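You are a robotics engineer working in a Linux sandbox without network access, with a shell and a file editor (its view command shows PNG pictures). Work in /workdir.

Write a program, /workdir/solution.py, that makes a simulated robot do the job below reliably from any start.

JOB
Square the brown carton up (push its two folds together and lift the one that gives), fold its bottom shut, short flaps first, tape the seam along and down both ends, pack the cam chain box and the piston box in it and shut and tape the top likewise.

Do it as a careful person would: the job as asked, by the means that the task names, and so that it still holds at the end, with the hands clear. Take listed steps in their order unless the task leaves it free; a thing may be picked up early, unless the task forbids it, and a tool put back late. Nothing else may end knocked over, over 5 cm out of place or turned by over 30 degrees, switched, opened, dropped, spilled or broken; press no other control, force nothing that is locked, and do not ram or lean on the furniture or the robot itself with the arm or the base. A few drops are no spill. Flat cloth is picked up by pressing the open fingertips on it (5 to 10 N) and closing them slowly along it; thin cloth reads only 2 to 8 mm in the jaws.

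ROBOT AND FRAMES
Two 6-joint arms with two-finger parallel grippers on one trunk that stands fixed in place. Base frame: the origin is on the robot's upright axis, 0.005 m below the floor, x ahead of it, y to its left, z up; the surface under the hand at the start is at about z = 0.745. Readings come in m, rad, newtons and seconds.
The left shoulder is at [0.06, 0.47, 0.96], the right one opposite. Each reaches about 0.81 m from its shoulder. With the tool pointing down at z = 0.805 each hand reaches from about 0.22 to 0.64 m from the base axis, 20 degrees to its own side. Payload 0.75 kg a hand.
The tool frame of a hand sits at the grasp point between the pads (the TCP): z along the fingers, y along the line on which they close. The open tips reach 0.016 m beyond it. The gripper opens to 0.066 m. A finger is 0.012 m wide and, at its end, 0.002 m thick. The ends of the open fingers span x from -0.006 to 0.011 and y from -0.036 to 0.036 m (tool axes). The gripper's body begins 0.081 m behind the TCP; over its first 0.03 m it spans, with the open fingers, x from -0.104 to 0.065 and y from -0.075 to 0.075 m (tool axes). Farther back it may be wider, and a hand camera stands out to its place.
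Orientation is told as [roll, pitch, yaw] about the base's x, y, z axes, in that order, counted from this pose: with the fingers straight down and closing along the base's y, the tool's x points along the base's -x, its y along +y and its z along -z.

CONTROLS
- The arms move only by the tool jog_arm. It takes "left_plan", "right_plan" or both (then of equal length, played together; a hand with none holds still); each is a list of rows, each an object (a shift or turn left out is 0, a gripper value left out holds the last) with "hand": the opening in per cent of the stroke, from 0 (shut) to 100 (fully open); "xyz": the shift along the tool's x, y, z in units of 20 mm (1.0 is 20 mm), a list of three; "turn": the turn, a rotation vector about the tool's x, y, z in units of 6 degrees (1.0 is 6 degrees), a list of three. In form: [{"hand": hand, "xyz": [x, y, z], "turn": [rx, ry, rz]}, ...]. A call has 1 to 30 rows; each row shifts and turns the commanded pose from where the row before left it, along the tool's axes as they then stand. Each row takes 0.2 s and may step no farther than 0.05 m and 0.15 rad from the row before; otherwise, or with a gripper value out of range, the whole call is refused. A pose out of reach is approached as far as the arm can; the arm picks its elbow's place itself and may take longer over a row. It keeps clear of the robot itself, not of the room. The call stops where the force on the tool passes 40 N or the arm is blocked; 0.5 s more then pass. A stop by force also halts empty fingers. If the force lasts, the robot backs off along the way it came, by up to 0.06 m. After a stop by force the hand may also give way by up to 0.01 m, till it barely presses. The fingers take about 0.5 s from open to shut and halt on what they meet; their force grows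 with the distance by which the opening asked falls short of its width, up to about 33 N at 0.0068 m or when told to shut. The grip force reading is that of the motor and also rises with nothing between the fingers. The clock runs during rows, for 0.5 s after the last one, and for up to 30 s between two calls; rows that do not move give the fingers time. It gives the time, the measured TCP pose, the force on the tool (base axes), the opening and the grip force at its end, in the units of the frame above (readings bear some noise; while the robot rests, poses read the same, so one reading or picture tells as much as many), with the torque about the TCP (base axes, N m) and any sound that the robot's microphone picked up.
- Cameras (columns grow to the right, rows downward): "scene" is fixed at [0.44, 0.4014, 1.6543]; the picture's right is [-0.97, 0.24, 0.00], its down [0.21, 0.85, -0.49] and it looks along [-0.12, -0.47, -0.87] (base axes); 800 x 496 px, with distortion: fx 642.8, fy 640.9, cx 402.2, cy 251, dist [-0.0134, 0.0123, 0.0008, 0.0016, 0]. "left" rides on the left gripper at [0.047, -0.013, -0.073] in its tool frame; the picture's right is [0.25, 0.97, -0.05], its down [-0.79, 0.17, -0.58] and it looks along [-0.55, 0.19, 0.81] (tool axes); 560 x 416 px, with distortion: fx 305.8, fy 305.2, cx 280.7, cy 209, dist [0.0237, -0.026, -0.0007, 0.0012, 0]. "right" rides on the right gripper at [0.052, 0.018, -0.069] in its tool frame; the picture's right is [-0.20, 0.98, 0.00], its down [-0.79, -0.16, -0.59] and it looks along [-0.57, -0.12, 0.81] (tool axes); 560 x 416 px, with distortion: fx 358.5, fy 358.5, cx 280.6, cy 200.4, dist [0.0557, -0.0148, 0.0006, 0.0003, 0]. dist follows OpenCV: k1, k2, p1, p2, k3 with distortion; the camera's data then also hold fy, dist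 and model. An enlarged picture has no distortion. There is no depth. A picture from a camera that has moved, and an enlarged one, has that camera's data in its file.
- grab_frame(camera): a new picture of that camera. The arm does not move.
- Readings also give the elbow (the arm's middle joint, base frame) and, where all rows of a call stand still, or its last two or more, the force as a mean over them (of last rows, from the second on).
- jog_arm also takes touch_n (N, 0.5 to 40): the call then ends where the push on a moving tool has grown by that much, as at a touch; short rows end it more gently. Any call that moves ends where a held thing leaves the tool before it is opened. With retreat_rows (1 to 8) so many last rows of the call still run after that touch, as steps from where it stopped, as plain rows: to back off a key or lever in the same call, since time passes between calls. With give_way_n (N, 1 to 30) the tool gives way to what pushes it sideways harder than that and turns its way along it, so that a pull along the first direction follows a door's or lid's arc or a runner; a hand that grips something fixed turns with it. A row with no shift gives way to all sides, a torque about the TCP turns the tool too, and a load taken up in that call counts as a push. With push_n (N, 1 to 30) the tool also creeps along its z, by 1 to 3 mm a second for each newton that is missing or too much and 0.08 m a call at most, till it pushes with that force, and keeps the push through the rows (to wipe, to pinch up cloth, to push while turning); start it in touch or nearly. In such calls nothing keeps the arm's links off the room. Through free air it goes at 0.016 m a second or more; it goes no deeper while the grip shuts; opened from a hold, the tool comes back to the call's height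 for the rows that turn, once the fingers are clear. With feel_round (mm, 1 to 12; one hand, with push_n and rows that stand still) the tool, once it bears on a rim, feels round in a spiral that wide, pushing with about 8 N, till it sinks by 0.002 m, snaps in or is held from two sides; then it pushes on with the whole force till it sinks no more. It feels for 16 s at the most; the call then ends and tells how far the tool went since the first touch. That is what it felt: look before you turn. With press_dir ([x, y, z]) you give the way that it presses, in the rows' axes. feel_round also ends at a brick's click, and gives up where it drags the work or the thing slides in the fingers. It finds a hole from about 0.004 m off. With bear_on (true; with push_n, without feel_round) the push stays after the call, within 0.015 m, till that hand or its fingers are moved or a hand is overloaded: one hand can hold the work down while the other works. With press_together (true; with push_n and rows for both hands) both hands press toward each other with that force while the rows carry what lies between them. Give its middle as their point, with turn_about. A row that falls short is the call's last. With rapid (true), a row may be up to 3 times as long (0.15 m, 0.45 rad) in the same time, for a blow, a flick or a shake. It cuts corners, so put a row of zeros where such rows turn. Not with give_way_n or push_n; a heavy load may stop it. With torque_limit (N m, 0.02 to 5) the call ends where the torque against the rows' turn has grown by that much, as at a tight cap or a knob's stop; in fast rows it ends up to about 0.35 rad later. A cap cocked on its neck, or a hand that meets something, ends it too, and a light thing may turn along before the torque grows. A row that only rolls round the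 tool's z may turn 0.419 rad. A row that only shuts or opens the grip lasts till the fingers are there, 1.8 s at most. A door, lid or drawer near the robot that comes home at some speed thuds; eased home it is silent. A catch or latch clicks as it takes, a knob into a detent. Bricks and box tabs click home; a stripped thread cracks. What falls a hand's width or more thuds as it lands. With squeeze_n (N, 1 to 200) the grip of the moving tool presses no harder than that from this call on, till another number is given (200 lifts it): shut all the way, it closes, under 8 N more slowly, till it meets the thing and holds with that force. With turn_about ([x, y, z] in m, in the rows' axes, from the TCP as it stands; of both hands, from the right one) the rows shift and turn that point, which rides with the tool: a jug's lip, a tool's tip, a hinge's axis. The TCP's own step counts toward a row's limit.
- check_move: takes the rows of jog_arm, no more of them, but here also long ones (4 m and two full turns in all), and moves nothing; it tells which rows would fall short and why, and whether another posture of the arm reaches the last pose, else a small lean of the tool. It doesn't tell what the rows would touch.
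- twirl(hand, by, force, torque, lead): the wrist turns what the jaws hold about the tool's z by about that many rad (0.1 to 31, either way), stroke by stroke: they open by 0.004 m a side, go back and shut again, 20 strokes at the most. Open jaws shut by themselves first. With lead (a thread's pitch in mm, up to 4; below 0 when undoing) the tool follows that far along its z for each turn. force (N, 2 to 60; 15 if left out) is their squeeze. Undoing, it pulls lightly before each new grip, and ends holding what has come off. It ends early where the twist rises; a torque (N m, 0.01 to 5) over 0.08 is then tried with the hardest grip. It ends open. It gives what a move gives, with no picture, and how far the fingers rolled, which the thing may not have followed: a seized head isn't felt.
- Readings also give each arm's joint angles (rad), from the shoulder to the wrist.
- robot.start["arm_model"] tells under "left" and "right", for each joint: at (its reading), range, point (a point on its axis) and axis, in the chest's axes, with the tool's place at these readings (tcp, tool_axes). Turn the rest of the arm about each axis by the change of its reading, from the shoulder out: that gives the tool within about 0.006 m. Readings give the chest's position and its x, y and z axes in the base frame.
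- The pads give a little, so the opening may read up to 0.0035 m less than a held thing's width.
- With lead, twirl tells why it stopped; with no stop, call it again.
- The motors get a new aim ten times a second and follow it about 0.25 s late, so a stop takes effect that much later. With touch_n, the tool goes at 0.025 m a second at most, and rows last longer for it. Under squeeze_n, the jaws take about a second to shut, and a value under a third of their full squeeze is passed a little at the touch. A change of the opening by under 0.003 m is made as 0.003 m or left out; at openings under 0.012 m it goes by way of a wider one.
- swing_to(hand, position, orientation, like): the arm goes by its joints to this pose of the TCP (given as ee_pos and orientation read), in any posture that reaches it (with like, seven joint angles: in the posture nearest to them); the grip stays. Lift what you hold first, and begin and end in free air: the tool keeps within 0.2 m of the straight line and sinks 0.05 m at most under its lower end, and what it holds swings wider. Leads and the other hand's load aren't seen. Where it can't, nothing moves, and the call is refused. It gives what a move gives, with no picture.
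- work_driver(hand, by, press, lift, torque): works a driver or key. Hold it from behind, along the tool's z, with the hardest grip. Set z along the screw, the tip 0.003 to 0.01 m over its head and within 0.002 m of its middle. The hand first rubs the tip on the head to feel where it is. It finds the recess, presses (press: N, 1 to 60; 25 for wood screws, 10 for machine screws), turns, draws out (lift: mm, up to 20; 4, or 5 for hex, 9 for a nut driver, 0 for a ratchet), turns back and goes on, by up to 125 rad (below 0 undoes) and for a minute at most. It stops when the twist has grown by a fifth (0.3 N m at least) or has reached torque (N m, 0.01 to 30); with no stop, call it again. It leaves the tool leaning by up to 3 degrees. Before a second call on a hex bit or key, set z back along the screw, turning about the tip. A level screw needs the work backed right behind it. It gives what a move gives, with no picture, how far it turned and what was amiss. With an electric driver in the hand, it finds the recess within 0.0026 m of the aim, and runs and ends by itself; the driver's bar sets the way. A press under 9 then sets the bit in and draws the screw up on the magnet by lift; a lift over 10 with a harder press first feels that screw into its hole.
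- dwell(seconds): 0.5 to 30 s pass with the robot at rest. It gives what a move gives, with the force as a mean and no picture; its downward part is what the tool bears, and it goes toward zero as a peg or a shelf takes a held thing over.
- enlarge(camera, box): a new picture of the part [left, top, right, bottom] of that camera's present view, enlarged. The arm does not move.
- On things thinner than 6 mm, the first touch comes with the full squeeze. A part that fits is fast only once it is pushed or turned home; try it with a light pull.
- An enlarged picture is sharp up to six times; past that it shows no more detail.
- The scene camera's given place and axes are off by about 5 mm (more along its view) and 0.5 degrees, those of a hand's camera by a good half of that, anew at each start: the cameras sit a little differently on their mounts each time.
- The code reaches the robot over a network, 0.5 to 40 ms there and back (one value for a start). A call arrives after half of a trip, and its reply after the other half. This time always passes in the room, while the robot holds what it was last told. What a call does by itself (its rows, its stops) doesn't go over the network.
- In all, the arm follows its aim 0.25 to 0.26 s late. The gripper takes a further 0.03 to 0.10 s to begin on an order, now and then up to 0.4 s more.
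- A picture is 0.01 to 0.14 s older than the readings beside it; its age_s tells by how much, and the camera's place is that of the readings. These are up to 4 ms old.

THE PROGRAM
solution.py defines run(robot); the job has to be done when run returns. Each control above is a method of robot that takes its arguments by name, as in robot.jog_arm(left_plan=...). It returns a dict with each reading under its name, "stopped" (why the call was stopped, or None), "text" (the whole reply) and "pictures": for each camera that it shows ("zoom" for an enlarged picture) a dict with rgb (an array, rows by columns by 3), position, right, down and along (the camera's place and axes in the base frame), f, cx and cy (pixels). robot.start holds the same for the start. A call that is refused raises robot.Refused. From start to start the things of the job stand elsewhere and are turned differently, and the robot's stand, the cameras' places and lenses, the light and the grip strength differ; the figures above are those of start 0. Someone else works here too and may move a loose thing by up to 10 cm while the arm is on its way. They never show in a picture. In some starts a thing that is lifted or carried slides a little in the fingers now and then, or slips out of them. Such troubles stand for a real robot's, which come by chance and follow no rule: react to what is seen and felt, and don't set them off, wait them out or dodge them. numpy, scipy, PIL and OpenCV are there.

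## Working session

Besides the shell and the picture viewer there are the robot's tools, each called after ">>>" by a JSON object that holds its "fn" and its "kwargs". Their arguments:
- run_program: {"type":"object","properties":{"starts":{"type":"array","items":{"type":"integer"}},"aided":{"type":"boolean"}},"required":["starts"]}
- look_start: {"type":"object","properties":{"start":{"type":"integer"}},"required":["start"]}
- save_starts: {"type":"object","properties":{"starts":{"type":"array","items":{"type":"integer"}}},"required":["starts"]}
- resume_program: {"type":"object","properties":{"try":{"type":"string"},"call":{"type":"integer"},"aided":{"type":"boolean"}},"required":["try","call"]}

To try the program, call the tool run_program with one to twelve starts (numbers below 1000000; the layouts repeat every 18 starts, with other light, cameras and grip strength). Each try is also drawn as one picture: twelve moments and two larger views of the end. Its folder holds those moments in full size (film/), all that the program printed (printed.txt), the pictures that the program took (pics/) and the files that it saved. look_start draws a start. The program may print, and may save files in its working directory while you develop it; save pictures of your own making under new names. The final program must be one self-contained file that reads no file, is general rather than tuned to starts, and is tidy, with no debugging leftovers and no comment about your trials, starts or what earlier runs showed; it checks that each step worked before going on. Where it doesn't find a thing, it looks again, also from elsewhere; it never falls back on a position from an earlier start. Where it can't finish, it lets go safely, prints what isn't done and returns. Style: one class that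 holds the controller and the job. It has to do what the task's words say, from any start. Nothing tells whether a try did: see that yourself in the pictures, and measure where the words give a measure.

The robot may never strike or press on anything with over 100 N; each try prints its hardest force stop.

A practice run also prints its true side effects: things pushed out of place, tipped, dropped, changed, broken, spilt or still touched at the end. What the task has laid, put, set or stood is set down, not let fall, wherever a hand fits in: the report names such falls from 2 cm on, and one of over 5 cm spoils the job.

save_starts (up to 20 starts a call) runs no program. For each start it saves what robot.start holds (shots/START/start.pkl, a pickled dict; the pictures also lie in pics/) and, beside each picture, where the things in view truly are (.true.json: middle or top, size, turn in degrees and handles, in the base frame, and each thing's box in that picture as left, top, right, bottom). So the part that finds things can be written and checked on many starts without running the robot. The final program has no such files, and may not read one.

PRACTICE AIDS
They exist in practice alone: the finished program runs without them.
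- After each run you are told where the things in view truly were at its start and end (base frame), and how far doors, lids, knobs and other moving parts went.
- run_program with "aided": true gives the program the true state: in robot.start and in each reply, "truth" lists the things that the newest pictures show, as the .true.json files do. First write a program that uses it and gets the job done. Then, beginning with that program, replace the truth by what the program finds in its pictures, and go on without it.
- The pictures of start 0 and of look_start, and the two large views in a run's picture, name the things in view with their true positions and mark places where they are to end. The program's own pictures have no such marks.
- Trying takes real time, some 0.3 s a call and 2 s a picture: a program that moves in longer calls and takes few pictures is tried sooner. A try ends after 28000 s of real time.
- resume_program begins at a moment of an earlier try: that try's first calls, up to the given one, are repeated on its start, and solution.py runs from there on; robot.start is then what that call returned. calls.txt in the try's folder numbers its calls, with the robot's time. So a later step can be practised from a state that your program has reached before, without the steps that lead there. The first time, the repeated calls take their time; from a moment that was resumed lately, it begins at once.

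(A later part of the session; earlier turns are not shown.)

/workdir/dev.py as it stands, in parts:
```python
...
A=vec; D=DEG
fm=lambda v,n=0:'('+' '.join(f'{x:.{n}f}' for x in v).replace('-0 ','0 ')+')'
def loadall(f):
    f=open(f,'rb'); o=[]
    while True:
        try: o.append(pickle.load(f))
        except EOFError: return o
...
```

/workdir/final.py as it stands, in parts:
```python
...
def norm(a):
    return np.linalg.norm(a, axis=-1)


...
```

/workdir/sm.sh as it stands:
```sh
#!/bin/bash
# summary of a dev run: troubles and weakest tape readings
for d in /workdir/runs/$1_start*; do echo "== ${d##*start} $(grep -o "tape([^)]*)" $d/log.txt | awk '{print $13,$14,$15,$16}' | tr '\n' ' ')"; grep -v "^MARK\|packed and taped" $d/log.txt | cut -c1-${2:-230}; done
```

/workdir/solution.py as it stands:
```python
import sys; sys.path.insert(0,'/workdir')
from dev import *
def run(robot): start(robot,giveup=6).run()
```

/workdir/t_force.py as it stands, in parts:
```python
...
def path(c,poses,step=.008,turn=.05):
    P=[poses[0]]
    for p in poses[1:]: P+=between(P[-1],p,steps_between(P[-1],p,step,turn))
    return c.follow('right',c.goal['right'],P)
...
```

>>> {"fn": "run_program", "kwargs": {"starts": [146,147,148,149,150,153,154,155,156,157,158,159], "aided": true}}

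```text
start 146: the program ran to its end; ended at 1506 s after 751 calls; force stops 0; side effects: none; picture: runs/104_start146/film.png
truly, at the start (base frame, m): brown carton middle [0.295, -0.158, 0.742], turned -87.0 degrees; cam chain box middle [0.333, 0.177, 0.754], turned -95.0 degrees; brown carton inside top [0.251, -0.161, 0.829], turned -87.0 degrees; piston box middle [0.464, 0.18, 0.765], turned -123.0 degrees; brown carton left top flap middle [0.383, -0.119, 0.749], turned to 0.0 degrees (shut 90.0, open 0.0); brown carton left wall middle [0.293, -0.123, 0.749], turned to 2.0 degrees (shut 90.0, open 0.0); brown carton back wall middle [0.304, -0.328, 0.752], turned to 178.0 degrees (shut 90.0, open 0.0); brown carton back top flap middle [0.398, -0.323, 0.752], turned to 0.0 degrees (shut 90.0, open 0.0); brown carton front top flap middle [0.389, -0.153, 0.742], turned to 0.0 degrees (shut 90.0, open 0.0); brown carton left bottom flap middle [0.204, -0.128, 0.749], turned to 0.0 degrees (shut 90.0, open 0.0); brown carton back bottom flap middle [0.211, -0.333, 0.752], turned to 0.0 degrees (shut 90.0, open 0.0); brown carton front bottom flap middle [0.202, -0.163, 0.742], turned to 0.0 degrees (shut 90.0, open 0.0); carton leaflet middle [0.682, -0.118, 0.873], turned -84.0 degrees; red tape gun middle [0.464, -0.524, 0.769], turned 9.0 degrees
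truly, at the end (base frame, m): brown carton middle [0.446, -0.018, 0.793], turned -50.0 degrees; red tape gun middle [0.469, -0.522, 0.769], turned 9.0 degrees; blue work t-shirt middle [0.533, -0.749, 0.786], its own corners (two of the hem, then the upper outer ends) [[0.485, -0.845, 0.742], [0.505, -0.814, 0.742], [0.567, -0.848, 0.771], [0.553, -0.846, 0.744]], the middle of its top edge [0.558, -0.692, 0.819], 12% lying open
truly, parts that move: brown carton left top flap turns from 90 (shut) to 0 (open) degrees: 0 at the start, 0 to 153.4 on the way, 93.7 at the end; brown carton left wall turns from 90 (shut) to 0 (open) degrees: 2 at the start, 2 to 130.8 on the way, 87.9 at the end; brown carton back wall turns from 90 (shut) to 0 (open) degrees: 178 at the start, 49.2 to 178 on the way, 92.1 at the end; brown carton back top flap turns from 90 (shut) to 0 (open) degrees: 0 at the start, -3 to 90.3 on the way, 90.2 at the end; brown carton front top flap turns from 90 (shut) to 0 (open) degrees: 0 at the start, -0.5 to 90.3 on the way, 90.3 at the end; brown carton left bottom flap turns from 90 (shut) to 0 (open) degrees: 0 at the start, 0 to 149.6 on the way, 89.7 at the end; brown carton back bottom flap turns from 90 (shut) to 0 (open) degrees: 0 at the start, 0 to 90.3 on the way, 90 at the end; brown carton front bottom flap turns from 90 (shut) to 0 (open) degrees: 0 at the start, 0 to 90.3 on the way, 90 at the end

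start 147: the program ran to its end; ended at 1672 s after 844 calls; force stops 0; side effects: none; picture: runs/104_start147/film.png
truly, at the start (base frame, m): brown carton middle [0.43, -0.106, 0.733], turned -80.0 degrees; cam chain box middle [0.368, 0.182, 0.745], turned -74.0 degrees; brown carton inside top [0.386, -0.114, 0.82], turned -80.0 degrees; piston box middle [0.574, 0.228, 0.756], turned -116.0 degrees; brown carton left bottom flap middle [0.335, -0.087, 0.74], turned to 0.0 degrees (shut 90.0, open 0.0); brown carton front bottom flap middle [0.338, -0.123, 0.733], turned to 0.0 degrees (shut 90.0, open 0.0); brown carton left wall middle [0.424, -0.071, 0.74], turned to 2.0 degrees (shut 90.0, open 0.0); brown carton back bottom flap middle [0.368, -0.29, 0.743], turned to 0.0 degrees (shut 90.0, open 0.0); brown carton left top flap middle [0.512, -0.056, 0.74], turned to 0.0 degrees (shut 90.0, open 0.0); brown carton back wall middle [0.46, -0.273, 0.743], turned to 178.0 degrees (shut 90.0, open 0.0); brown carton front top flap middle [0.522, -0.089, 0.733], turned to 0.0 degrees (shut 90.0, open 0.0); brown carton back top flap middle [0.552, -0.257, 0.743], turned to 0.0 degrees (shut 90.0, open 0.0)
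truly, at the end (base frame, m): brown carton middle [0.462, -0.017, 0.784], turned -49.0 degrees; red tape gun middle [0.435, -0.513, 0.761], turned 15.0 degrees
truly, parts that move: brown carton left bottom flap turns from 90 (shut) to 0 (open) degrees: 0 at the start, 0 to 149 on the way, 89.7 at the end; brown carton front bottom flap turns from 90 (shut) to 0 (open) degrees: 0 at the start, 0 to 90.3 on the way, 90 at the end; brown carton left wall turns from 90 (shut) to 0 (open) degrees: 2 at the start, 2 to 131.3 on the way, 88 at the end; brown carton back bottom flap turns from 90 (shut) to 0 (open) degrees: 0 at the start, 0 to 90.3 on the way, 90 at the end; brown carton left top flap turns from 90 (shut) to 0 (open) degrees: 0 at the start, 0 to 153.7 on the way, 93.8 at the end; brown carton back wall turns from 90 (shut) to 0 (open) degrees: 178 at the start, 48.7 to 178 on the way, 92 at the end; brown carton front top flap turns from 90 (shut) to 0 (open) degrees: 0 at the start, 0 to 90.3 on the way, 90.3 at the end; brown carton back top flap turns from 90 (shut) to 0 (open) degrees: 0 at the start, -2.4 to 90.3 on the way, 90.2 at the end

start 148: the program ran to its end; ended at 1624 s after 799 calls; force stops 0; side effects: none; picture: runs/104_start148/film.png
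truly, at the start (base frame, m): brown carton middle [0.372, -0.147, 0.743], turned -98.0 degrees; cam chain box middle [0.385, 0.217, 0.755], turned 124.0 degrees; brown carton inside top [0.328, -0.141, 0.83], turned -98.0 degrees; piston box middle [0.521, 0.166, 0.767], turned 78.0 degrees; brown carton back wall middle [0.348, -0.315, 0.753], turned to 178.0 degrees (shut 90.0, open 0.0); brown carton left wall middle [0.377, -0.112, 0.75], turned to 2.0 degrees (shut 90.0, open 0.0); brown carton back bottom flap middle [0.255, -0.302, 0.753], turned to 0.0 degrees (shut 90.0, open 0.0); brown carton front bottom flap middle [0.279, -0.134, 0.743], turned to 0.0 degrees (shut 90.0, open 0.0); brown carton back top flap middle [0.441, -0.328, 0.753], turned to 0.0 degrees (shut 90.0, open 0.0); brown carton front top flap middle [0.465, -0.16, 0.743], turned to 0.0 degrees (shut 90.0, open 0.0); brown carton left bottom flap middle [0.288, -0.1, 0.75], turned to 0.0 degrees (shut 90.0, open 0.0); brown carton left top flap middle [0.466, -0.125, 0.75], turned to 0.0 degrees (shut 90.0, open 0.0); red tape gun middle [0.448, -0.561, 0.771], turned 1.0 degrees; carton leaflet middle [0.769, -0.192, 0.874], turned -116.0 degrees
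truly, at the end (base frame, m): brown carton middle [0.456, -0.016, 0.794], turned -50.0 degrees; red tape gun middle [0.45, -0.562, 0.771], turned 2.0 degrees; blue work t-shirt middle [0.531, -0.805, 0.787], its own corners (two of the hem, then the upper outer ends) [[0.473, -0.895, 0.743], [0.496, -0.867, 0.743], [0.554, -0.908, 0.772], [0.54, -0.904, 0.745]], the middle of its top edge [0.562, -0.752, 0.82], 12% lying open
truly, parts that move: brown carton back wall turns from 90 (shut) to 0 (open) degrees: 178 at the start, 47.8 to 178 on the way, 92.1 at the end; brown carton left wall turns from 90 (shut) to 0 (open) degrees: 2 at the start, 2 to 132.2 on the way, 87.9 at the end; brown carton back bottom flap turns from 90 (shut) to 0 (open) degrees: 0 at the start, 0 to 90.3 on the way, 90 at the end; brown carton front bottom flap turns from 90 (shut) to 0 (open) degrees: 0 at the start, 0 to 90.3 on the way, 90 at the end; brown carton back top flap turns from 90 (shut) to 0 (open) degrees: 0 at the start, -2.5 to 90.3 on the way, 90.2 at the end; brown carton front top flap turns from 90 (shut) to 0 (open) degrees: 0 at the start, -0.3 to 90.3 on the way, 90.3 at the end; brown carton left bottom flap turns from 90 (shut) to 0 (open) degrees: 0 at the start, 0 to 149.2 on the way, 89.7 at the end; brown carton left top flap turns from 90 (shut) to 0 (open) degrees: 0 at the start, 0 to 152.5 on the way, 93.1 at the end

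start 149: the program ran to its end; ended at 1594 s after 812 calls; force stops 0; side effects: none; picture: runs/104_start149/film.png
truly, at the start (base frame, m): brown carton middle [0.422, -0.101, 0.742], turned -87.0 degrees; cam chain box middle [0.325, 0.145, 0.753], turned 5.0 degrees; brown carton inside top [0.377, -0.103, 0.828], turned -87.0 degrees; piston box middle [0.479, 0.146, 0.764], turned -108.0 degrees; brown carton back bottom flap middle [0.337, -0.276, 0.751], turned to 0.0 degrees (shut 90.0, open 0.0); brown carton back wall middle [0.431, -0.271, 0.751], turned to 178.0 degrees (shut 90.0, open 0.0); brown carton front bottom flap middle [0.328, -0.106, 0.742], turned to 0.0 degrees (shut 90.0, open 0.0); brown carton left bottom flap middle [0.33, -0.071, 0.749], turned to 0.0 degrees (shut 90.0, open 0.0); brown carton left wall middle [0.42, -0.066, 0.749], turned to 2.0 degrees (shut 90.0, open 0.0); brown carton back top flap middle [0.525, -0.265, 0.751], turned to 0.0 degrees (shut 90.0, open 0.0); brown carton front top flap middle [0.515, -0.096, 0.742], turned to 0.0 degrees (shut 90.0, open 0.0); brown carton left top flap middle [0.509, -0.061, 0.749], turned to 0.0 degrees (shut 90.0, open 0.0); red tape gun middle [0.496, -0.521, 0.769], turned -9.0 degrees; carton leaflet middle [0.784, -0.103, 0.873], turned -95.0 degrees
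truly, at the end (base frame, m): brown carton middle [0.465, -0.011, 0.792], turned -48.0 degrees; red tape gun middle [0.494, -0.515, 0.769], turned -10.0 degrees
truly, parts that move: brown carton back bottom flap turns from 90 (shut) to 0 (open) degrees: 0 at the start, 0 to 90.3 on the way, 90 at the end; brown carton back wall turns from 90 (shut) to 0 (open) degrees: 178 at the start, 49.1 to 178 on the way, 91.5 at the end; brown carton front bottom flap turns from 90 (shut) to 0 (open) degrees: 0 at the start, 0 to 90.3 on the way, 90 at the end; brown carton left bottom flap turns from 90 (shut) to 0 (open) degrees: 0 at the start, 0 to 147.9 on the way, 89.7 at the end; brown carton left wall turns from 90 (shut) to 0 (open) degrees: 2 at the start, 2 to 130.9 on the way, 88.5 at the end; brown carton back top flap turns from 90 (shut) to 0 (open) degrees: 0 at the start, -2.5 to 90.3 on the way, 90.2 at the end; brown carton front top flap turns from 90 (shut) to 0 (open) degrees: 0 at the start, 0 to 90.3 on the way, 90.3 at the end; brown carton left top flap turns from 90 (shut) to 0 (open) degrees: 0 at the start, 0 to 152.5 on the way, 93.1 at the end

start 150: the program ran to its end; ended at 1494 s after 731 calls; force stops 0; side effects: none; picture: runs/104_start150/film.png
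truly, at the start (base frame, m): brown carton middle [0.392, -0.082, 0.745], turned -64.0 degrees; cam chain box middle [0.279, 0.212, 0.757], turned -91.0 degrees; brown carton inside top [0.352, -0.101, 0.831], turned -64.0 degrees; piston box middle [0.379, 0.214, 0.769], turned 114.0 degrees; brown carton front bottom flap middle [0.307, -0.123, 0.745], turned to 0.0 degrees (shut 90.0, open 0.0); brown carton left wall middle [0.376, -0.05, 0.752], turned to 2.0 degrees (shut 90.0, open 0.0); brown carton back wall middle [0.467, -0.234, 0.754], turned to 178.0 degrees (shut 90.0, open 0.0); brown carton left bottom flap middle [0.295, -0.09, 0.752], turned to 0.0 degrees (shut 90.0, open 0.0); brown carton back bottom flap middle [0.382, -0.276, 0.754], turned to 0.0 degrees (shut 90.0, open 0.0); brown carton right wall middle [0.482, -0.266, 0.748], turned to 2.0 degrees (shut 90.0, open 0.0); brown carton front top flap middle [0.476, -0.04, 0.745], turned to 0.0 degrees (shut 90.0, open 0.0); brown carton right bottom flap middle [0.401, -0.305, 0.748], turned to -0.0 degrees (shut 90.0, open 0.0); brown carton left top flap middle [0.457, -0.011, 0.752], turned to 0.0 degrees (shut 90.0, open 0.0); brown carton back top flap middle [0.551, -0.193, 0.754], turned to 0.0 degrees (shut 90.0, open 0.0); brown carton right top flap middle [0.563, -0.226, 0.748], turned to -0.0 degrees (shut 90.0, open 0.0); carton leaflet middle [0.751, -0.053, 0.876], turned -77.0 degrees
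truly, at the end (base frame, m): brown carton middle [0.463, -0.013, 0.795], turned -49.0 degrees; red tape gun middle [0.464, -0.511, 0.772], turned 9.0 degrees; yellow towel middle [0.537, 0.454, 0.775], its own corners [[0.5, 0.445, 0.748], [0.448, 0.373, 0.766], [0.556, 0.338, 0.802], [0.598, 0.571, 0.762]], 26% lying open; blue towel tub middle [0.514, 0.451, 0.771], turned -85.0 degrees
truly, parts that move: brown carton front bottom flap turns from 90 (shut) to 0 (open) degrees: 0 at the start, 0 to 90.3 on the way, 90 at the end; brown carton left wall turns from 90 (shut) to 0 (open) degrees: 2 at the start, 2 to 129.5 on the way, 88.2 at the end; brown carton back wall turns from 90 (shut) to 0 (open) degrees: 178 at the start, 50.5 to 178 on the way, 91.7 at the end; brown carton left bottom flap turns from 90 (shut) to 0 (open) degrees: 0 at the start, 0 to 145.7 on the way, 89.7 at the end; brown carton back bottom flap turns from 90 (shut) to 0 (open) degrees: 0 at the start, 0 to 90.3 on the way, 90 at the end; brown carton right wall turns from 90 (shut) to 0 (open) degrees: 2 at the start, 2 to 129.5 on the way, 88.3 at the end; brown carton front top flap turns from 90 (shut) to 0 (open) degrees: 0 at the start, -0.5 to 90.3 on the way, 90.3 at the end; brown carton right bottom flap turns from 90 (shut) to 0 (open) degrees: -0 at the start, -0 to 147.9 on the way, 89.7 at the end

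start 153: the program ran to its end; ended at 1550 s after 776 calls; force stops 0; side effects: none; picture: runs/104_start153/film.png
truly, at the start (base frame, m): brown carton middle [0.443, -0.109, 0.743], turned -85.0 degrees; cam chain box middle [0.352, 0.145, 0.755], turned 153.0 degrees; brown carton inside top [0.398, -0.113, 0.83], turned -85.0 degrees; piston box middle [0.432, 0.22, 0.767], turned -69.0 degrees; brown carton back bottom flap middle [0.365, -0.287, 0.753], turned to 0.0 degrees (shut 90.0, open 0.0); brown carton front bottom flap middle [0.349, -0.118, 0.743], turned to 0.0 degrees (shut 90.0, open 0.0); brown carton back wall middle [0.458, -0.279, 0.753], turned to 178.0 degrees (shut 90.0, open 0.0); brown carton left bottom flap middle [0.35, -0.083, 0.75], turned to 0.0 degrees (shut 90.0, open 0.0); brown carton left wall middle [0.439, -0.074, 0.75], turned to 2.0 degrees (shut 90.0, open 0.0); brown carton left top flap middle [0.529, -0.066, 0.75], turned to 0.0 degrees (shut 90.0, open 0.0); brown carton back top flap middle [0.552, -0.27, 0.753], turned to 0.0 degrees (shut 90.0, open 0.0); brown carton front top flap middle [0.536, -0.101, 0.743], turned to 0.0 degrees (shut 90.0, open 0.0); blue towel tub middle [0.586, 0.443, 0.772], turned -88.0 degrees; yellow towel middle [0.612, 0.442, 0.768], its own corners [[0.576, 0.438, 0.746], [0.518, 0.365, 0.766], [0.569, 0.38, 0.769], [0.681, 0.577, 0.787]], 24% lying open; red tape gun middle [0.58, -0.467, 0.771], turned 12.0 degrees; carton leaflet middle [0.755, -0.116, 0.874], turned -91.0 degrees
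truly, at the end (base frame, m): brown carton middle [0.461, -0.014, 0.794], turned -50.0 degrees
truly, parts that move: brown carton back bottom flap turns from 90 (shut) to 0 (open) degrees: 0 at the start, 0 to 90.3 on the way, 90 at the end; brown carton front bottom flap turns from 90 (shut) to 0 (open) degrees: 0 at the start, 0 to 90.3 on the way, 90 at the end; brown carton back wall turns from 90 (shut) to 0 (open) degrees: 178 at the start, 47.6 to 178 on the way, 92.2 at the end; brown carton left bottom flap turns from 90 (shut) to 0 (open) degrees: 0 at the start, 0 to 148.8 on the way, 89.7 at the end; brown carton left wall turns from 90 (shut) to 0 (open) degrees: 2 at the start, 2 to 132.4 on the way, 87.8 at the end; brown carton left top flap turns from 90 (shut) to 0 (open) degrees: 0 at the start, 0 to 151.5 on the way, 92.5 at the end; brown carton back top flap turns from 90 (shut) to 0 (open) degrees: 0 at the start, -1.3 to 90.3 on the way, 90.2 at the end; brown carton front top flap turns from 90 (shut) to 0 (open) degrees: 0 at the start, 0 to 90.3 on the way, 90.3 at the end

start 154: the program ran to its end; ended at 1507 s after 739 calls; force stops 0; side effects: none; picture: runs/104_start154/film.png
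truly, at the start (base frame, m): cam chain box middle [0.375, 0.271, 0.75], turned 168.0 degrees; brown carton inside top [0.267, -0.112, 0.825], turned -95.0 degrees; piston box middle [0.533, 0.183, 0.761], turned -110.0 degrees; brown carton left wall middle [0.315, -0.081, 0.745], turned to 2.0 degrees (shut 90.0, open 0.0); brown carton left top flap middle [0.404, -0.089, 0.745], turned to 0.0 degrees (shut 90.0, open 0.0); brown carton front top flap middle [0.405, -0.124, 0.738], turned to 0.0 degrees (shut 90.0, open 0.0); brown carton left bottom flap middle [0.225, -0.073, 0.745], turned to 0.0 degrees (shut 90.0, open 0.0); brown carton front bottom flap middle [0.218, -0.108, 0.738], turned to 0.0 degrees (shut 90.0, open 0.0); brown carton back wall middle [0.297, -0.285, 0.748], turned to 178.0 degrees (shut 90.0, open 0.0); brown carton back top flap middle [0.391, -0.293, 0.748], turned to 0.0 degrees (shut 90.0, open 0.0); brown carton back bottom flap middle [0.204, -0.277, 0.748], turned to 0.0 degrees (shut 90.0, open 0.0); carton leaflet middle [0.66, -0.109, 0.869], turned -98.0 degrees; red tape gun middle [0.374, -0.474, 0.765], turned -24.0 degrees
truly, at the end (base frame, m): brown carton middle [0.41, -0.035, 0.789], turned -54.0 degrees; blue work t-shirt middle [0.418, -0.726, 0.781], its own corners (two of the hem, then the upper outer ends) [[0.355, -0.811, 0.738], [0.379, -0.785, 0.738], [0.434, -0.828, 0.766], [0.422, -0.824, 0.74]], the middle of its top edge [0.456, -0.671, 0.81], 12% lying open; red tape gun middle [0.379, -0.469, 0.765], turned -24.0 degrees
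truly, parts that move: brown carton left wall turns from 90 (shut) to 0 (open) degrees: 2 at the start, 2 to 132.9 on the way, 87.8 at the end; brown carton left top flap turns from 90 (shut) to 0 (open) degrees: 0 at the start, 0 to 155.2 on the way, 94.8 at the end; brown carton front top flap turns from 90 (shut) to 0 (open) degrees: 0 at the start, 0 to 90.4 on the way, 90.4 at the end; brown carton left bottom flap turns from 90 (shut) to 0 (open) degrees: 0 at the start, 0 to 151.6 on the way, 89.7 at the end; brown carton front bottom flap turns from 90 (shut) to 0 (open) degrees: 0 at the start, 0 to 90.3 on the way, 90 at the end; brown carton back wall turns from 90 (shut) to 0 (open) degrees: 178 at the start, 47.1 to 178 on the way, 92.2 at the end; brown carton back top flap turns from 90 (shut) to 0 (open) degrees: 0 at the start, -3.1 to 90.3 on the way, 90.2 at the end; brown carton back bottom flap turns from 90 (shut) to 0 (open) degrees: 0 at the start, 0 to 90.3 on the way, 90 at the end

start 155: the program ran to its end; ended at 1471 s after 728 calls; force stops 0; side effects: none; picture: runs/104_start155/film.png
truly, at the start (base frame, m): brown carton middle [0.381, -0.018, 0.737], turned -85.0 degrees; brown carton inside top [0.337, -0.023, 0.824], turned -85.0 degrees; piston box middle [0.37, 0.272, 0.761], turned 125.0 degrees; brown carton front bottom flap middle [0.288, -0.027, 0.737], turned to 0.0 degrees (shut 90.0, open 0.0); brown carton left bottom flap middle [0.289, 0.008, 0.744], turned to 0.0 degrees (shut 90.0, open 0.0); brown carton left wall middle [0.378, 0.017, 0.744], turned to 2.0 degrees (shut 90.0, open 0.0); brown carton back bottom flap middle [0.304, -0.196, 0.747], turned to 0.0 degrees (shut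 90.0, open 0.0); brown carton back wall middle [0.398, -0.187, 0.747], turned to 178.0 degrees (shut 90.0, open 0.0); brown carton right bottom flap middle [0.311, -0.231, 0.74], turned to -0.0 degrees (shut 90.0, open 0.0); brown carton right wall middle [0.401, -0.223, 0.74], turned to 2.0 degrees (shut 90.0, open 0.0); brown carton front top flap middle [0.475, -0.009, 0.737], turned to 0.0 degrees (shut 90.0, open 0.0); brown carton left top flap middle [0.468, 0.025, 0.744], turned to 0.0 degrees (shut 90.0, open 0.0); brown carton back top flap middle [0.491, -0.178, 0.747], turned to 0.0 degrees (shut 90.0, open 0.0); brown carton right top flap middle [0.49, -0.214, 0.74], turned to -0.0 degrees (shut 90.0, open 0.0); carton leaflet middle [0.727, 0.074, 0.868], turned -81.0 degrees
truly, at the end (base frame, m): brown carton middle [0.463, -0.019, 0.788], turned -50.0 degrees; yellow towel middle [0.459, 0.583, 0.766], its own corners [[0.422, 0.566, 0.74], [0.383, 0.484, 0.759], [0.429, 0.525, 0.768], [0.51, 0.718, 0.762]], 25% lying open; blue towel tub middle [0.433, 0.574, 0.765], turned -75.0 degrees
truly, parts that move: brown carton front bottom flap turns from 90 (shut) to 0 (open) degrees: 0 at the start, 0 to 90.3 on the way, 90 at the end; brown carton left bottom flap turns from 90 (shut) to 0 (open) degrees: 0 at the start, 0 to 150.7 on the way, 89.7 at the end; brown carton left wall turns from 90 (shut) to 0 (open) degrees: 2 at the start, 2 to 133.7 on the way, 87.9 at the end; brown carton back bottom flap turns from 90 (shut) to 0 (open) degrees: 0 at the start, 0 to 90.3 on the way, 90 at the end; brown carton back wall turns from 90 (shut) to 0 (open) degrees: 178 at the start, 46.3 to 178 on the way, 92.1 at the end; brown carton right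 bottom flap turns from 90 (shut) to 0 (open) degrees: -0 at the start, -0 to 148 on the way, 89.7 at the end; brown carton right wall turns from 90 (shut) to 0 (open) degrees: 2 at the start, 2 to 133.7 on the way, 87.9 at the end; brown carton front top flap turns from 90 (shut) to 0 (open) degrees: 0 at the start, 0 to 90.3 on the way, 90.3 at the end

start 156: the program ran to its end; ended at 1473 s after 726 calls; force stops 0; side effects: none; picture: runs/104_start156/film.png
truly, at the start (base frame, m): brown carton middle [0.467, -0.086, 0.747], turned -106.0 degrees; cam chain box middle [0.379, 0.217, 0.759], turned 36.0 degrees; brown carton inside top [0.424, -0.073, 0.833], turned -106.0 degrees; piston box middle [0.533, 0.221, 0.771], turned 130.0 degrees; brown carton left bottom flap middle [0.39, -0.027, 0.754], turned to 0.0 degrees (shut 90.0, open 0.0); brown carton front bottom flap middle [0.377, -0.06, 0.747], turned to 0.0 degrees (shut 90.0, open 0.0); brown carton left wall middle [0.477, -0.052, 0.754], turned to 2.0 degrees (shut 90.0, open 0.0); brown carton back bottom flap middle [0.329, -0.222, 0.757], turned to 0.0 degrees (shut 90.0, open 0.0); brown carton right bottom flap middle [0.322, -0.257, 0.75], turned to -0.0 degrees (shut 90.0, open 0.0); brown carton back wall middle [0.419, -0.249, 0.757], turned to 178.0 degrees (shut 90.0, open 0.0); brown carton left top flap middle [0.563, -0.078, 0.754], turned to 0.0 degrees (shut 90.0, open 0.0); brown carton right wall middle [0.409, -0.283, 0.75], turned to 2.0 degrees (shut 90.0, open 0.0); brown carton front top flap middle [0.557, -0.113, 0.747], turned to 0.0 degrees (shut 90.0, open 0.0); brown carton back top flap middle [0.509, -0.276, 0.757], turned to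 0.0 degrees (shut 90.0, open 0.0)
truly, at the end (base frame, m): brown carton middle [0.467, -0.01, 0.797], turned -48.0 degrees; red tape gun middle [0.508, -0.467, 0.774], turned -3.0 degrees
truly, parts that move: brown carton left bottom flap turns from 90 (shut) to 0 (open) degrees: 0 at the start, 0 to 145 on the way, 89.7 at the end; brown carton front bottom flap turns from 90 (shut) to 0 (open) degrees: 0 at the start, 0 to 90.3 on the way, 90 at the end; brown carton left wall turns from 90 (shut) to 0 (open) degrees: 2 at the start, 2 to 132 on the way, 87.9 at the end; brown carton back bottom flap turns from 90 (shut) to 0 (open) degrees: 0 at the start, 0 to 90.3 on the way, 90 at the end; brown carton right bottom flap turns from 90 (shut) to 0 (open) degrees: -0 at the start, -0 to 145.3 on the way, 89.7 at the end; brown carton back wall turns from 90 (shut) to 0 (open) degrees: 178 at the start, 48 to 178 on the way, 92.1 at the end; brown carton left top flap turns from 90 (shut) to 0 (open) degrees: 0 at the start, 0 to 152.5 on the way, 93.1 at the end; brown carton right wall turns from 90 (shut) to 0 (open) degrees: 2 at the start, 2 to 132 on the way, 87.9 at the end

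start 157: the program ran to its end; ended at 1582 s after 793 calls; force stops 0; side effects: none; picture: runs/104_start157/film.png
truly, at the start (base frame, m): brown carton middle [0.37, -0.101, 0.746], turned -62.0 degrees; cam chain box middle [0.327, 0.134, 0.757], turned -176.0 degrees; brown carton inside top [0.331, -0.121, 0.832], turned -62.0 degrees; piston box middle [0.442, 0.165, 0.769], turned 172.0 degrees; brown carton left bottom flap middle [0.274, -0.112, 0.753], turned to 0.0 degrees (shut 90.0, open 0.0); brown carton front bottom flap middle [0.287, -0.145, 0.746], turned to 0.0 degrees (shut 90.0, open 0.0); brown carton left wall middle [0.353, -0.07, 0.753], turned to 2.0 degrees (shut 90.0, open 0.0); brown carton back bottom flap middle [0.367, -0.295, 0.755], turned to 0.0 degrees (shut 90.0, open 0.0); brown carton left top flap middle [0.433, -0.027, 0.753], turned to 0.0 degrees (shut 90.0, open 0.0); brown carton back wall middle [0.45, -0.251, 0.755], turned to 178.0 degrees (shut 90.0, open 0.0); brown carton front top flap middle [0.453, -0.057, 0.746], turned to 0.0 degrees (shut 90.0, open 0.0); brown carton back top flap middle [0.533, -0.207, 0.755], turned to 0.0 degrees (shut 90.0, open 0.0); blue towel tub middle [0.598, 0.447, 0.774], turned -90.0 degrees; yellow towel middle [0.625, 0.444, 0.774], its own corners [[0.589, 0.441, 0.749], [0.526, 0.372, 0.769], [0.575, 0.391, 0.774], [0.693, 0.578, 0.809]], 24% lying open
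truly, at the end (base frame, m): brown carton middle [0.461, -0.021, 0.796], turned -50.0 degrees; red tape gun middle [0.528, -0.483, 0.773], turned 20.0 degrees
truly, parts that move: brown carton left bottom flap turns from 90 (shut) to 0 (open) degrees: 0 at the start, 0 to 148.4 on the way, 89.7 at the end; brown carton front bottom flap turns from 90 (shut) to 0 (open) degrees: 0 at the start, 0 to 90.3 on the way, 90 at the end; brown carton left wall turns from 90 (shut) to 0 (open) degrees: 2 at the start, 2 to 130.7 on the way, 87.9 at the end; brown carton back bottom flap turns from 90 (shut) to 0 (open) degrees: 0 at the start, 0 to 90.3 on the way, 90 at the end; brown carton left top flap turns from 90 (shut) to 0 (open) degrees: 0 at the start, 0 to 149.6 on the way, 91.3 at the end; brown carton back wall turns from 90 (shut) to 0 (open) degrees: 178 at the start, 49.3 to 178 on the way, 92.1 at the end; brown carton front top flap turns from 90 (shut) to 0 (open) degrees: 0 at the start, 0 to 90.3 on the way, 90.3 at the end; brown carton back top flap turns from 90 (shut) to 0 (open) degrees: 0 at the start, -2.9 to 90.3 on the way, 90.2 at the end

start 158: the program ran to its end; ended at 1525 s after 762 calls; force stops 0; side effects: none; picture: runs/104_start158/film.png
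truly, at the start (base frame, m): brown carton middle [0.39, -0.14, 0.749], turned -87.0 degrees; cam chain box middle [0.37, 0.198, 0.761], turned -102.0 degrees; brown carton inside top [0.346, -0.142, 0.836], turned -87.0 degrees; piston box middle [0.479, 0.224, 0.773], turned -32.0 degrees; brown carton left wall middle [0.389, -0.105, 0.756], turned to 2.0 degrees (shut 90.0, open 0.0); brown carton front bottom flap middle [0.297, -0.145, 0.749], turned to 0.0 degrees (shut 90.0, open 0.0); brown carton left bottom flap middle [0.299, -0.11, 0.756], turned to 0.0 degrees (shut 90.0, open 0.0); brown carton back wall middle [0.398, -0.31, 0.759], turned to 178.0 degrees (shut 90.0, open 0.0); brown carton back bottom flap middle [0.305, -0.314, 0.759], turned to 0.0 degrees (shut 90.0, open 0.0); brown carton front top flap middle [0.484, -0.136, 0.749], turned to 0.0 degrees (shut 90.0, open 0.0); brown carton left top flap middle [0.479, -0.101, 0.756], turned to 0.0 degrees (shut 90.0, open 0.0); brown carton back top flap middle [0.492, -0.306, 0.759], turned to 0.0 degrees (shut 90.0, open 0.0); red tape gun middle [0.438, -0.503, 0.776], turned -14.0 degrees; carton leaflet middle [0.775, -0.204, 0.88], turned -101.0 degrees
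truly, at the end (base frame, m): brown carton middle [0.463, -0.01, 0.8], turned -48.0 degrees; red tape gun middle [0.441, -0.499, 0.776], turned -15.0 degrees; blue work t-shirt middle [0.591, -0.744, 0.793], its own corners (two of the hem, then the upper outer ends) [[0.542, -0.839, 0.749], [0.563, -0.809, 0.749], [0.624, -0.843, 0.778], [0.61, -0.842, 0.751]], the middle of its top edge [0.616, -0.688, 0.827], 12% lying open
truly, parts that move: brown carton left wall turns from 90 (shut) to 0 (open) degrees: 2 at the start, 2 to 132.3 on the way, 87.9 at the end; brown carton front bottom flap turns from 90 (shut) to 0 (open) degrees: 0 at the start, 0 to 90.3 on the way, 90 at the end; brown carton left bottom flap turns from 90 (shut) to 0 (open) degrees: 0 at the start, 0 to 146.9 on the way, 89.7 at the end; brown carton back wall turns from 90 (shut) to 0 (open) degrees: 178 at the start, 47.7 to 178 on the way, 92.1 at the end; brown carton back bottom flap turns from 90 (shut) to 0 (open) degrees: 0 at the start, 0 to 90.3 on the way, 90 at the end; brown carton front top flap turns from 90 (shut) to 0 (open) degrees: 0 at the start, 0 to 90.3 on the way, 90.3 at the end; brown carton left top flap turns from 90 (shut) to 0 (open) degrees: 0 at the start, 0 to 151.9 on the way, 92.7 at the end; brown carton back top flap turns from 90 (shut) to 0 (open) degrees: 0 at the start, -2.7 to 90.3 on the way, 90.2 at the end

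start 159: the program ran to its end; ended at 1539 s after 777 calls; force stops 0; side effects: none; picture: runs/104_start159/film.png
truly, at the start (base frame, m): brown carton middle [0.433, -0.11, 0.735], turned -84.0 degrees; cam chain box middle [0.446, 0.224, 0.747], turned 14.0 degrees; brown carton inside top [0.388, -0.115, 0.822], turned -84.0 degrees; piston box middle [0.571, 0.158, 0.758], turned 150.0 degrees; brown carton front bottom flap middle [0.339, -0.119, 0.735], turned to 0.0 degrees (shut 90.0, open 0.0); brown carton left bottom flap middle [0.34, -0.084, 0.742], turned to 0.0 degrees (shut 90.0, open 0.0); brown carton back bottom flap middle [0.356, -0.289, 0.745], turned to 0.0 degrees (shut 90.0, open 0.0); brown carton left wall middle [0.429, -0.075, 0.742], turned to 2.0 degrees (shut 90.0, open 0.0); brown carton back wall middle [0.449, -0.28, 0.745], turned to 178.0 degrees (shut 90.0, open 0.0); brown carton left top flap middle [0.519, -0.067, 0.742], turned to 0.0 degrees (shut 90.0, open 0.0); brown carton front top flap middle [0.526, -0.101, 0.735], turned to 0.0 degrees (shut 90.0, open 0.0); brown carton back top flap middle [0.543, -0.27, 0.745], turned to 0.0 degrees (shut 90.0, open 0.0)
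truly, at the end (base frame, m): brown carton middle [0.472, -0.013, 0.786], turned -49.0 degrees; blue work t-shirt middle [0.539, -0.748, 0.779], its own corners (two of the hem, then the upper outer ends) [[0.477, -0.835, 0.735], [0.502, -0.808, 0.735], [0.558, -0.851, 0.764], [0.544, -0.847, 0.737]], the middle of its top edge [0.573, -0.696, 0.812], 12% lying open; red tape gun middle [0.508, -0.492, 0.763], turned 9.0 degrees
truly, parts that move: brown carton front bottom flap turns from 90 (shut) to 0 (open) degrees: 0 at the start, 0 to 90.3 on the way, 90 at the end; brown carton left bottom flap turns from 90 (shut) to 0 (open) degrees: 0 at the start, 0 to 151.9 on the way, 89.8 at the end; brown carton back bottom flap turns from 90 (shut) to 0 (open) degrees: 0 at the start, 0 to 90.3 on the way, 90 at the end; brown carton left wall turns from 90 (shut) to 0 (open) degrees: 2 at the start, 2 to 132.9 on the way, 87.9 at the end; brown carton back wall turns from 90 (shut) to 0 (open) degrees: 178 at the start, 47.1 to 178 on the way, 92.1 at the end; brown carton left top flap turns from 90 (shut) to 0 (open) degrees: 0 at the start, 0 to 155.7 on the way, 95.1 at the end; brown carton front top flap turns from 90 (shut) to 0 (open) degrees: 0 at the start, 0 to 90.3 on the way, 90.3 at the end; brown carton back top flap turns from 90 (shut) to 0 (open) degrees: 0 at the start, -2.9 to 90.3 on the way, 90.2 at the end
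```

```bash
cd /workdir; cp -r parts bak/parts_104; cp final.py solution.py; grep -c "packed and taped" runs/104_*/log.txt | tr '\n' ' '; echo; ./sm.sh 104 200; wc -l final.py
```

```text
runs/104_start146/log.txt:1 runs/104_start147/log.txt:1 runs/104_start148/log.txt:1 runs/104_start149/log.txt:1 runs/104_start150/log.txt:1 runs/104_start153/log.txt:1 runs/104_start154/log.txt:1 runs/104_start155/log.txt:1 runs/104_start156/log.txt:1 runs/104_start157/log.txt:1 runs/104_start158/log.txt:1 runs/104_start159/log.txt:1 
== 146 58 58 25 23) 59 58 32 34) 
== 147 88 86 56 58) 84 81 64 57) 
FAIL ['pack:1412', 'lay_in:1398', 'pick_box:1266', 'confirm:1131']  cam55 cam59 cam93 cam92(-4 -1 0 1) cam37    l(0 0 2)(-10 3 7)N r(0 -1 1)(-15 -4 -8)N  
Trouble: the cam chain box is no longer where it was.
FAIL ['pack:1412', 'lay_in:1398', 'pick_box:1262']  car93(-1 -1 1 0)(92 1 0 0 -0) cam62 cam56 cam89 cam48(-4 -2 0 1)    l(-1 1 0)(14 -1 -1)N r(0 0 0)(-15 -4 -6)N  
Trouble: the cam chain box is out of reach.
== 148 69 68 37 38) 65 65 53 50) 
FAIL ['pack:1412', 'lay_in:1398', 'pick_box:1274', 'play:665']  cam51 cam65 cam93 cam93(1 0 0 0) cam91    l(0 0 -0)(-3 2 -2)N r(0 0 0)(0 0 -1)N  
Trouble: a move was stopped (stopped in row 5 (left hand): the held thing left the tool; the commanded pose is now the measured one).
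== 149 73 72 54 57) 69 67 62 56) 
FAIL ['make_room:1370', 'park_box:1340', 'pick_box:1266', 'confirm:1131']  cam43 cam66 cam93 cam93(0 -1 1 -1) cam88    l(1 0 -0)(-6 10 4)N r(0 0 0)(-1 -1 0)N  
Trouble: the cam chain box is no longer where it was.
== 150 57 57 40 37) 57 55 40 38) 
== 153 61 60 43 42) 60 57 49 44) 
== 154 100 95 31 32) 95 94 69 67) 
== 155 59 62 57 60) 71 73 61 60) 
== 156 54 53 50 53) 56 52 21 66) 
== 157 76 62 39 47) 69 66 51 58) 
FAIL ['pack:1412', 'lay_in:1398', 'pick_box:1266', 'confirm:1131']  pis55 pis94 pis94 pis47 pis58 pis49 pis93(-8 0 0 1) pis94    l(1 2 0)(-12 8 4)N r(-1 1 2)(-17 -4 -7)N  
Trouble: the piston box is no longer where it was.
== 158 92 90 47 51) 84 80 55 56) 
== 159 92 100 34 43) 90 93 41 52) 
1916 final.py
```

```bash
cd /workdir && cat > /tmp/q3.py <<'E'
import sys; sys.path.insert(0,'/workdir')
from dev import *
for r,name in (('104_start157','piston box'),('104_start147','cam chain box'),('104_start148','cam chain box')):
    last=None
    for v,st,stack in loadall(f'runs/{r}/views.pkl'):
        t=st['TT'].get(name)
        if t and (last is None or norm(A(*t['centre'])-last)>.003): last=A(*t['centre']); print(r[9:],t['time'],fm(last*1e3),t['yaw'],[s for s in stack if s in('park_box','pick_box','confirm','slide_box','lay_in','is_packed')])
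E
python3 /tmp/q3.py; grep -E "MARK (setting|pack|fetch)" runs/104_start{147,157}/log.txt | cut -c18-190
```

```text
157 0.0 (442 165 769) 172.0 []
157 249.6 (533 214 769) 163.0 ['park_box', 'pick_box']
157 1147.7 (594 199 769) 162.0 ['lay_in', 'pick_box', 'confirm']
157 1225.9 (358 -83 986) 132.0 ['lay_in', 'confirm']
157 1242.0 (368 -98 775) 133.0 ['lay_in']
147 0.0 (368 182 745) -74.0 []
147 262.8 (388 368 745) -5.0 ['confirm']
147 1049.3 (380 440 745) 0.0 ['lay_in', 'pick_box', 'confirm']
147 1193.4 (384 437 745) -18.0 ['is_packed']
147 1244.3 (400 -39 963) 133.0 ['lay_in', 'confirm']
147 1260.1 (418 -51 752) 131.0 ['lay_in']
147 1400.0 (423 -51 752) 129.0 []
148 0.0 (385 217 755) 124.0 []
148 306.4 (424 341 755) 173.0 ['confirm']
148 1109.3 (413 341 755) 174.0 []
148 1194.5 (396 -40 975) 132.0 ['lay_in', 'confirm']
148 1210.4 (412 -49 763) 132.0 ['lay_in']
148 1345.3 (416 -48 762) 129.0 []
/log.txt:MARK setting @246.7@   cam51 cam62 cam90 cam90(-2 -1 0 1) cam93  
/log.txt:MARK fetching @1187.0@   car93(-1 -1 1 0)(92 1 0 1 -0) cam51 cam56 cam90 cam90(-4 -2 0 1) cam91  
/log.txt:MARK packC @1269.3@   cam52 cam58 cam92 cam92(-4 -2 0 1) cam92 car89 car90(-1 -1 1 0)(92 1 0 0 -0)  
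/log.txt:MARK packP @1341.7@   pis31 pis37 pis41 pis46 pis92 pis89 pis25 pis39 pis41 pis91(-3 0 1 1) pis92 car90 car87(-2 0 1 -0)(92 1 0 0 -0)  
/log.txt:MARK setting @236.4@   pis60 pis92 pis91 pis93(-8 0 1 1) pis93  
/log.txt:MARK setting @286.9@   cam41 cam63 cam89 cam89(-6 -2 1 2) cam84  
/log.txt:MARK packC @1119.6@   cam57 cam58 cam92 cam92(-11 -2 1 2) cam88 car87 car84(-3 -1 2 1)(92 3 1 0 -0)  
/log.txt:MARK packP @1250.9@   car87(-4 -2 2 1)(92 3 0 0 0) pis62 pis89 pis90 pis54 pis64 pis62 pis88(-8 1 0 1) pis88 car86 car79(-3 -1 2 1)(92 3 0 1 0)  
```

```bash
cd /workdir && ls -d runs/*start62 runs/*start71; grep -v "^MARK" runs/087_start62/log.txt | cut -c1-210 | head -8; echo; grep -l "left the tool" runs/{08[4-9],09?,10?}_*/{log,printed}.txt 2>/dev/null | while read f; do echo "$f $(grep -B1 'left the tool' $f | grep -o "FAIL \[[^]]*\]" | head -2 | tr '\n' ' ')"; done | cut -c1-200
```

```text
runs/087_start62
runs/093_start71
runs/096_start71
FAIL ['shut_and_tape:1704', 'put_gun_back:1593', 'travel:779', 'play:643']     l(0 -1 0)(11 -10 -0)N r(0 0 1)(-2 1 -6)N  thud
Trouble: a move was stopped (stopped in row 12 (right hand): the held thing left the tool; the commanded pose is now the measured one).
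FAIL ['shut_and_tape:1702', 'take_gun:1572', 'find:1082']  gun0 gun31 gun0 gun26 gun0 gun31    l(7 0 19)(-2 1 14)N r(1 1 -0)(10 -6 8)N  
Trouble: the gun is not to be seen.
FAIL ['shut_and_tape:1702', 'take_gun:1572', 'find:1082']  gun0 gun27 gun0 gun28 gun1 gun32    l(6 0 19)(2 0 14)N r(1 1 -2)(10 -6 8)N  
Trouble: the gun is not to be seen.
FAIL ['shut_and_tape:1702', 'take_gun:1572', 'find:1082']  gun0 gun31 gun0 gun27 gun0 gun30    l(5 -2 19)(-3 4 16)N r(0 2 -0)(11 -7 9)N  
Trouble: the gun is not to be seen.

runs/084_start31/log.txt FAIL ['pack:1323', 'lay_in:1309', 'pick_box:1237', 'play:642'] 
runs/086_start40/log.txt FAIL ['pack:1323', 'lay_in:1309', 'pick_box:1237', 'play:642'] 
runs/087_start62/log.txt FAIL ['shut_and_tape:1704', 'put_gun_back:1593', 'travel:779', 'play:643'] 
runs/093_start71/log.txt FAIL ['pack:1336', 'lay_in:1322', 'pick_box:1241', 'play:643'] 
runs/093_start76/log.txt FAIL ['pack:1336', 'lay_in:1322', 'pick_box:1241', 'play:643'] 
runs/099_start103/log.txt FAIL ['pack:1343', 'lay_in:1329', 'pick_box:1248', 'play:645'] 
runs/099_start105/log.txt FAIL ['pack:1343', 'lay_in:1329', 'pick_box:1248', 'play:645'] 
runs/099_start108/log.txt FAIL ['park_box:1296', 'pick_box:1248', 'play:645'] 
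runs/100_start112/log.txt FAIL ['pack:1348', 'lay_in:1334', 'pick_box:1252', 'play:645'] 
runs/100_start127/log.txt FAIL ['pack:1348', 'lay_in:1334', 'pick_box:1252', 'play:645'] 
runs/104_start148/log.txt FAIL ['pack:1412', 'lay_in:1398', 'pick_box:1274', 'play:665'] 
```

```bash
cd /workdir && cmp final.py solution.py && wc -l solution.py && ls parts && wc -l parts/* && grep -n -i -E "truth|start [0-9]|trial|run [0-9]|debug|TODO|open\(|imwrite|pickle" solution.py | head -20
```

```text
1916 solution.py
00_head.py
05_pictures.py
10_motion.py
15_cameras.py
20_vision.py
30_job.py
   264 parts/00_head.py
   274 parts/05_pictures.py
   277 parts/10_motion.py
   122 parts/15_cameras.py
   306 parts/20_vision.py
   673 parts/30_job.py
  1916 total
```

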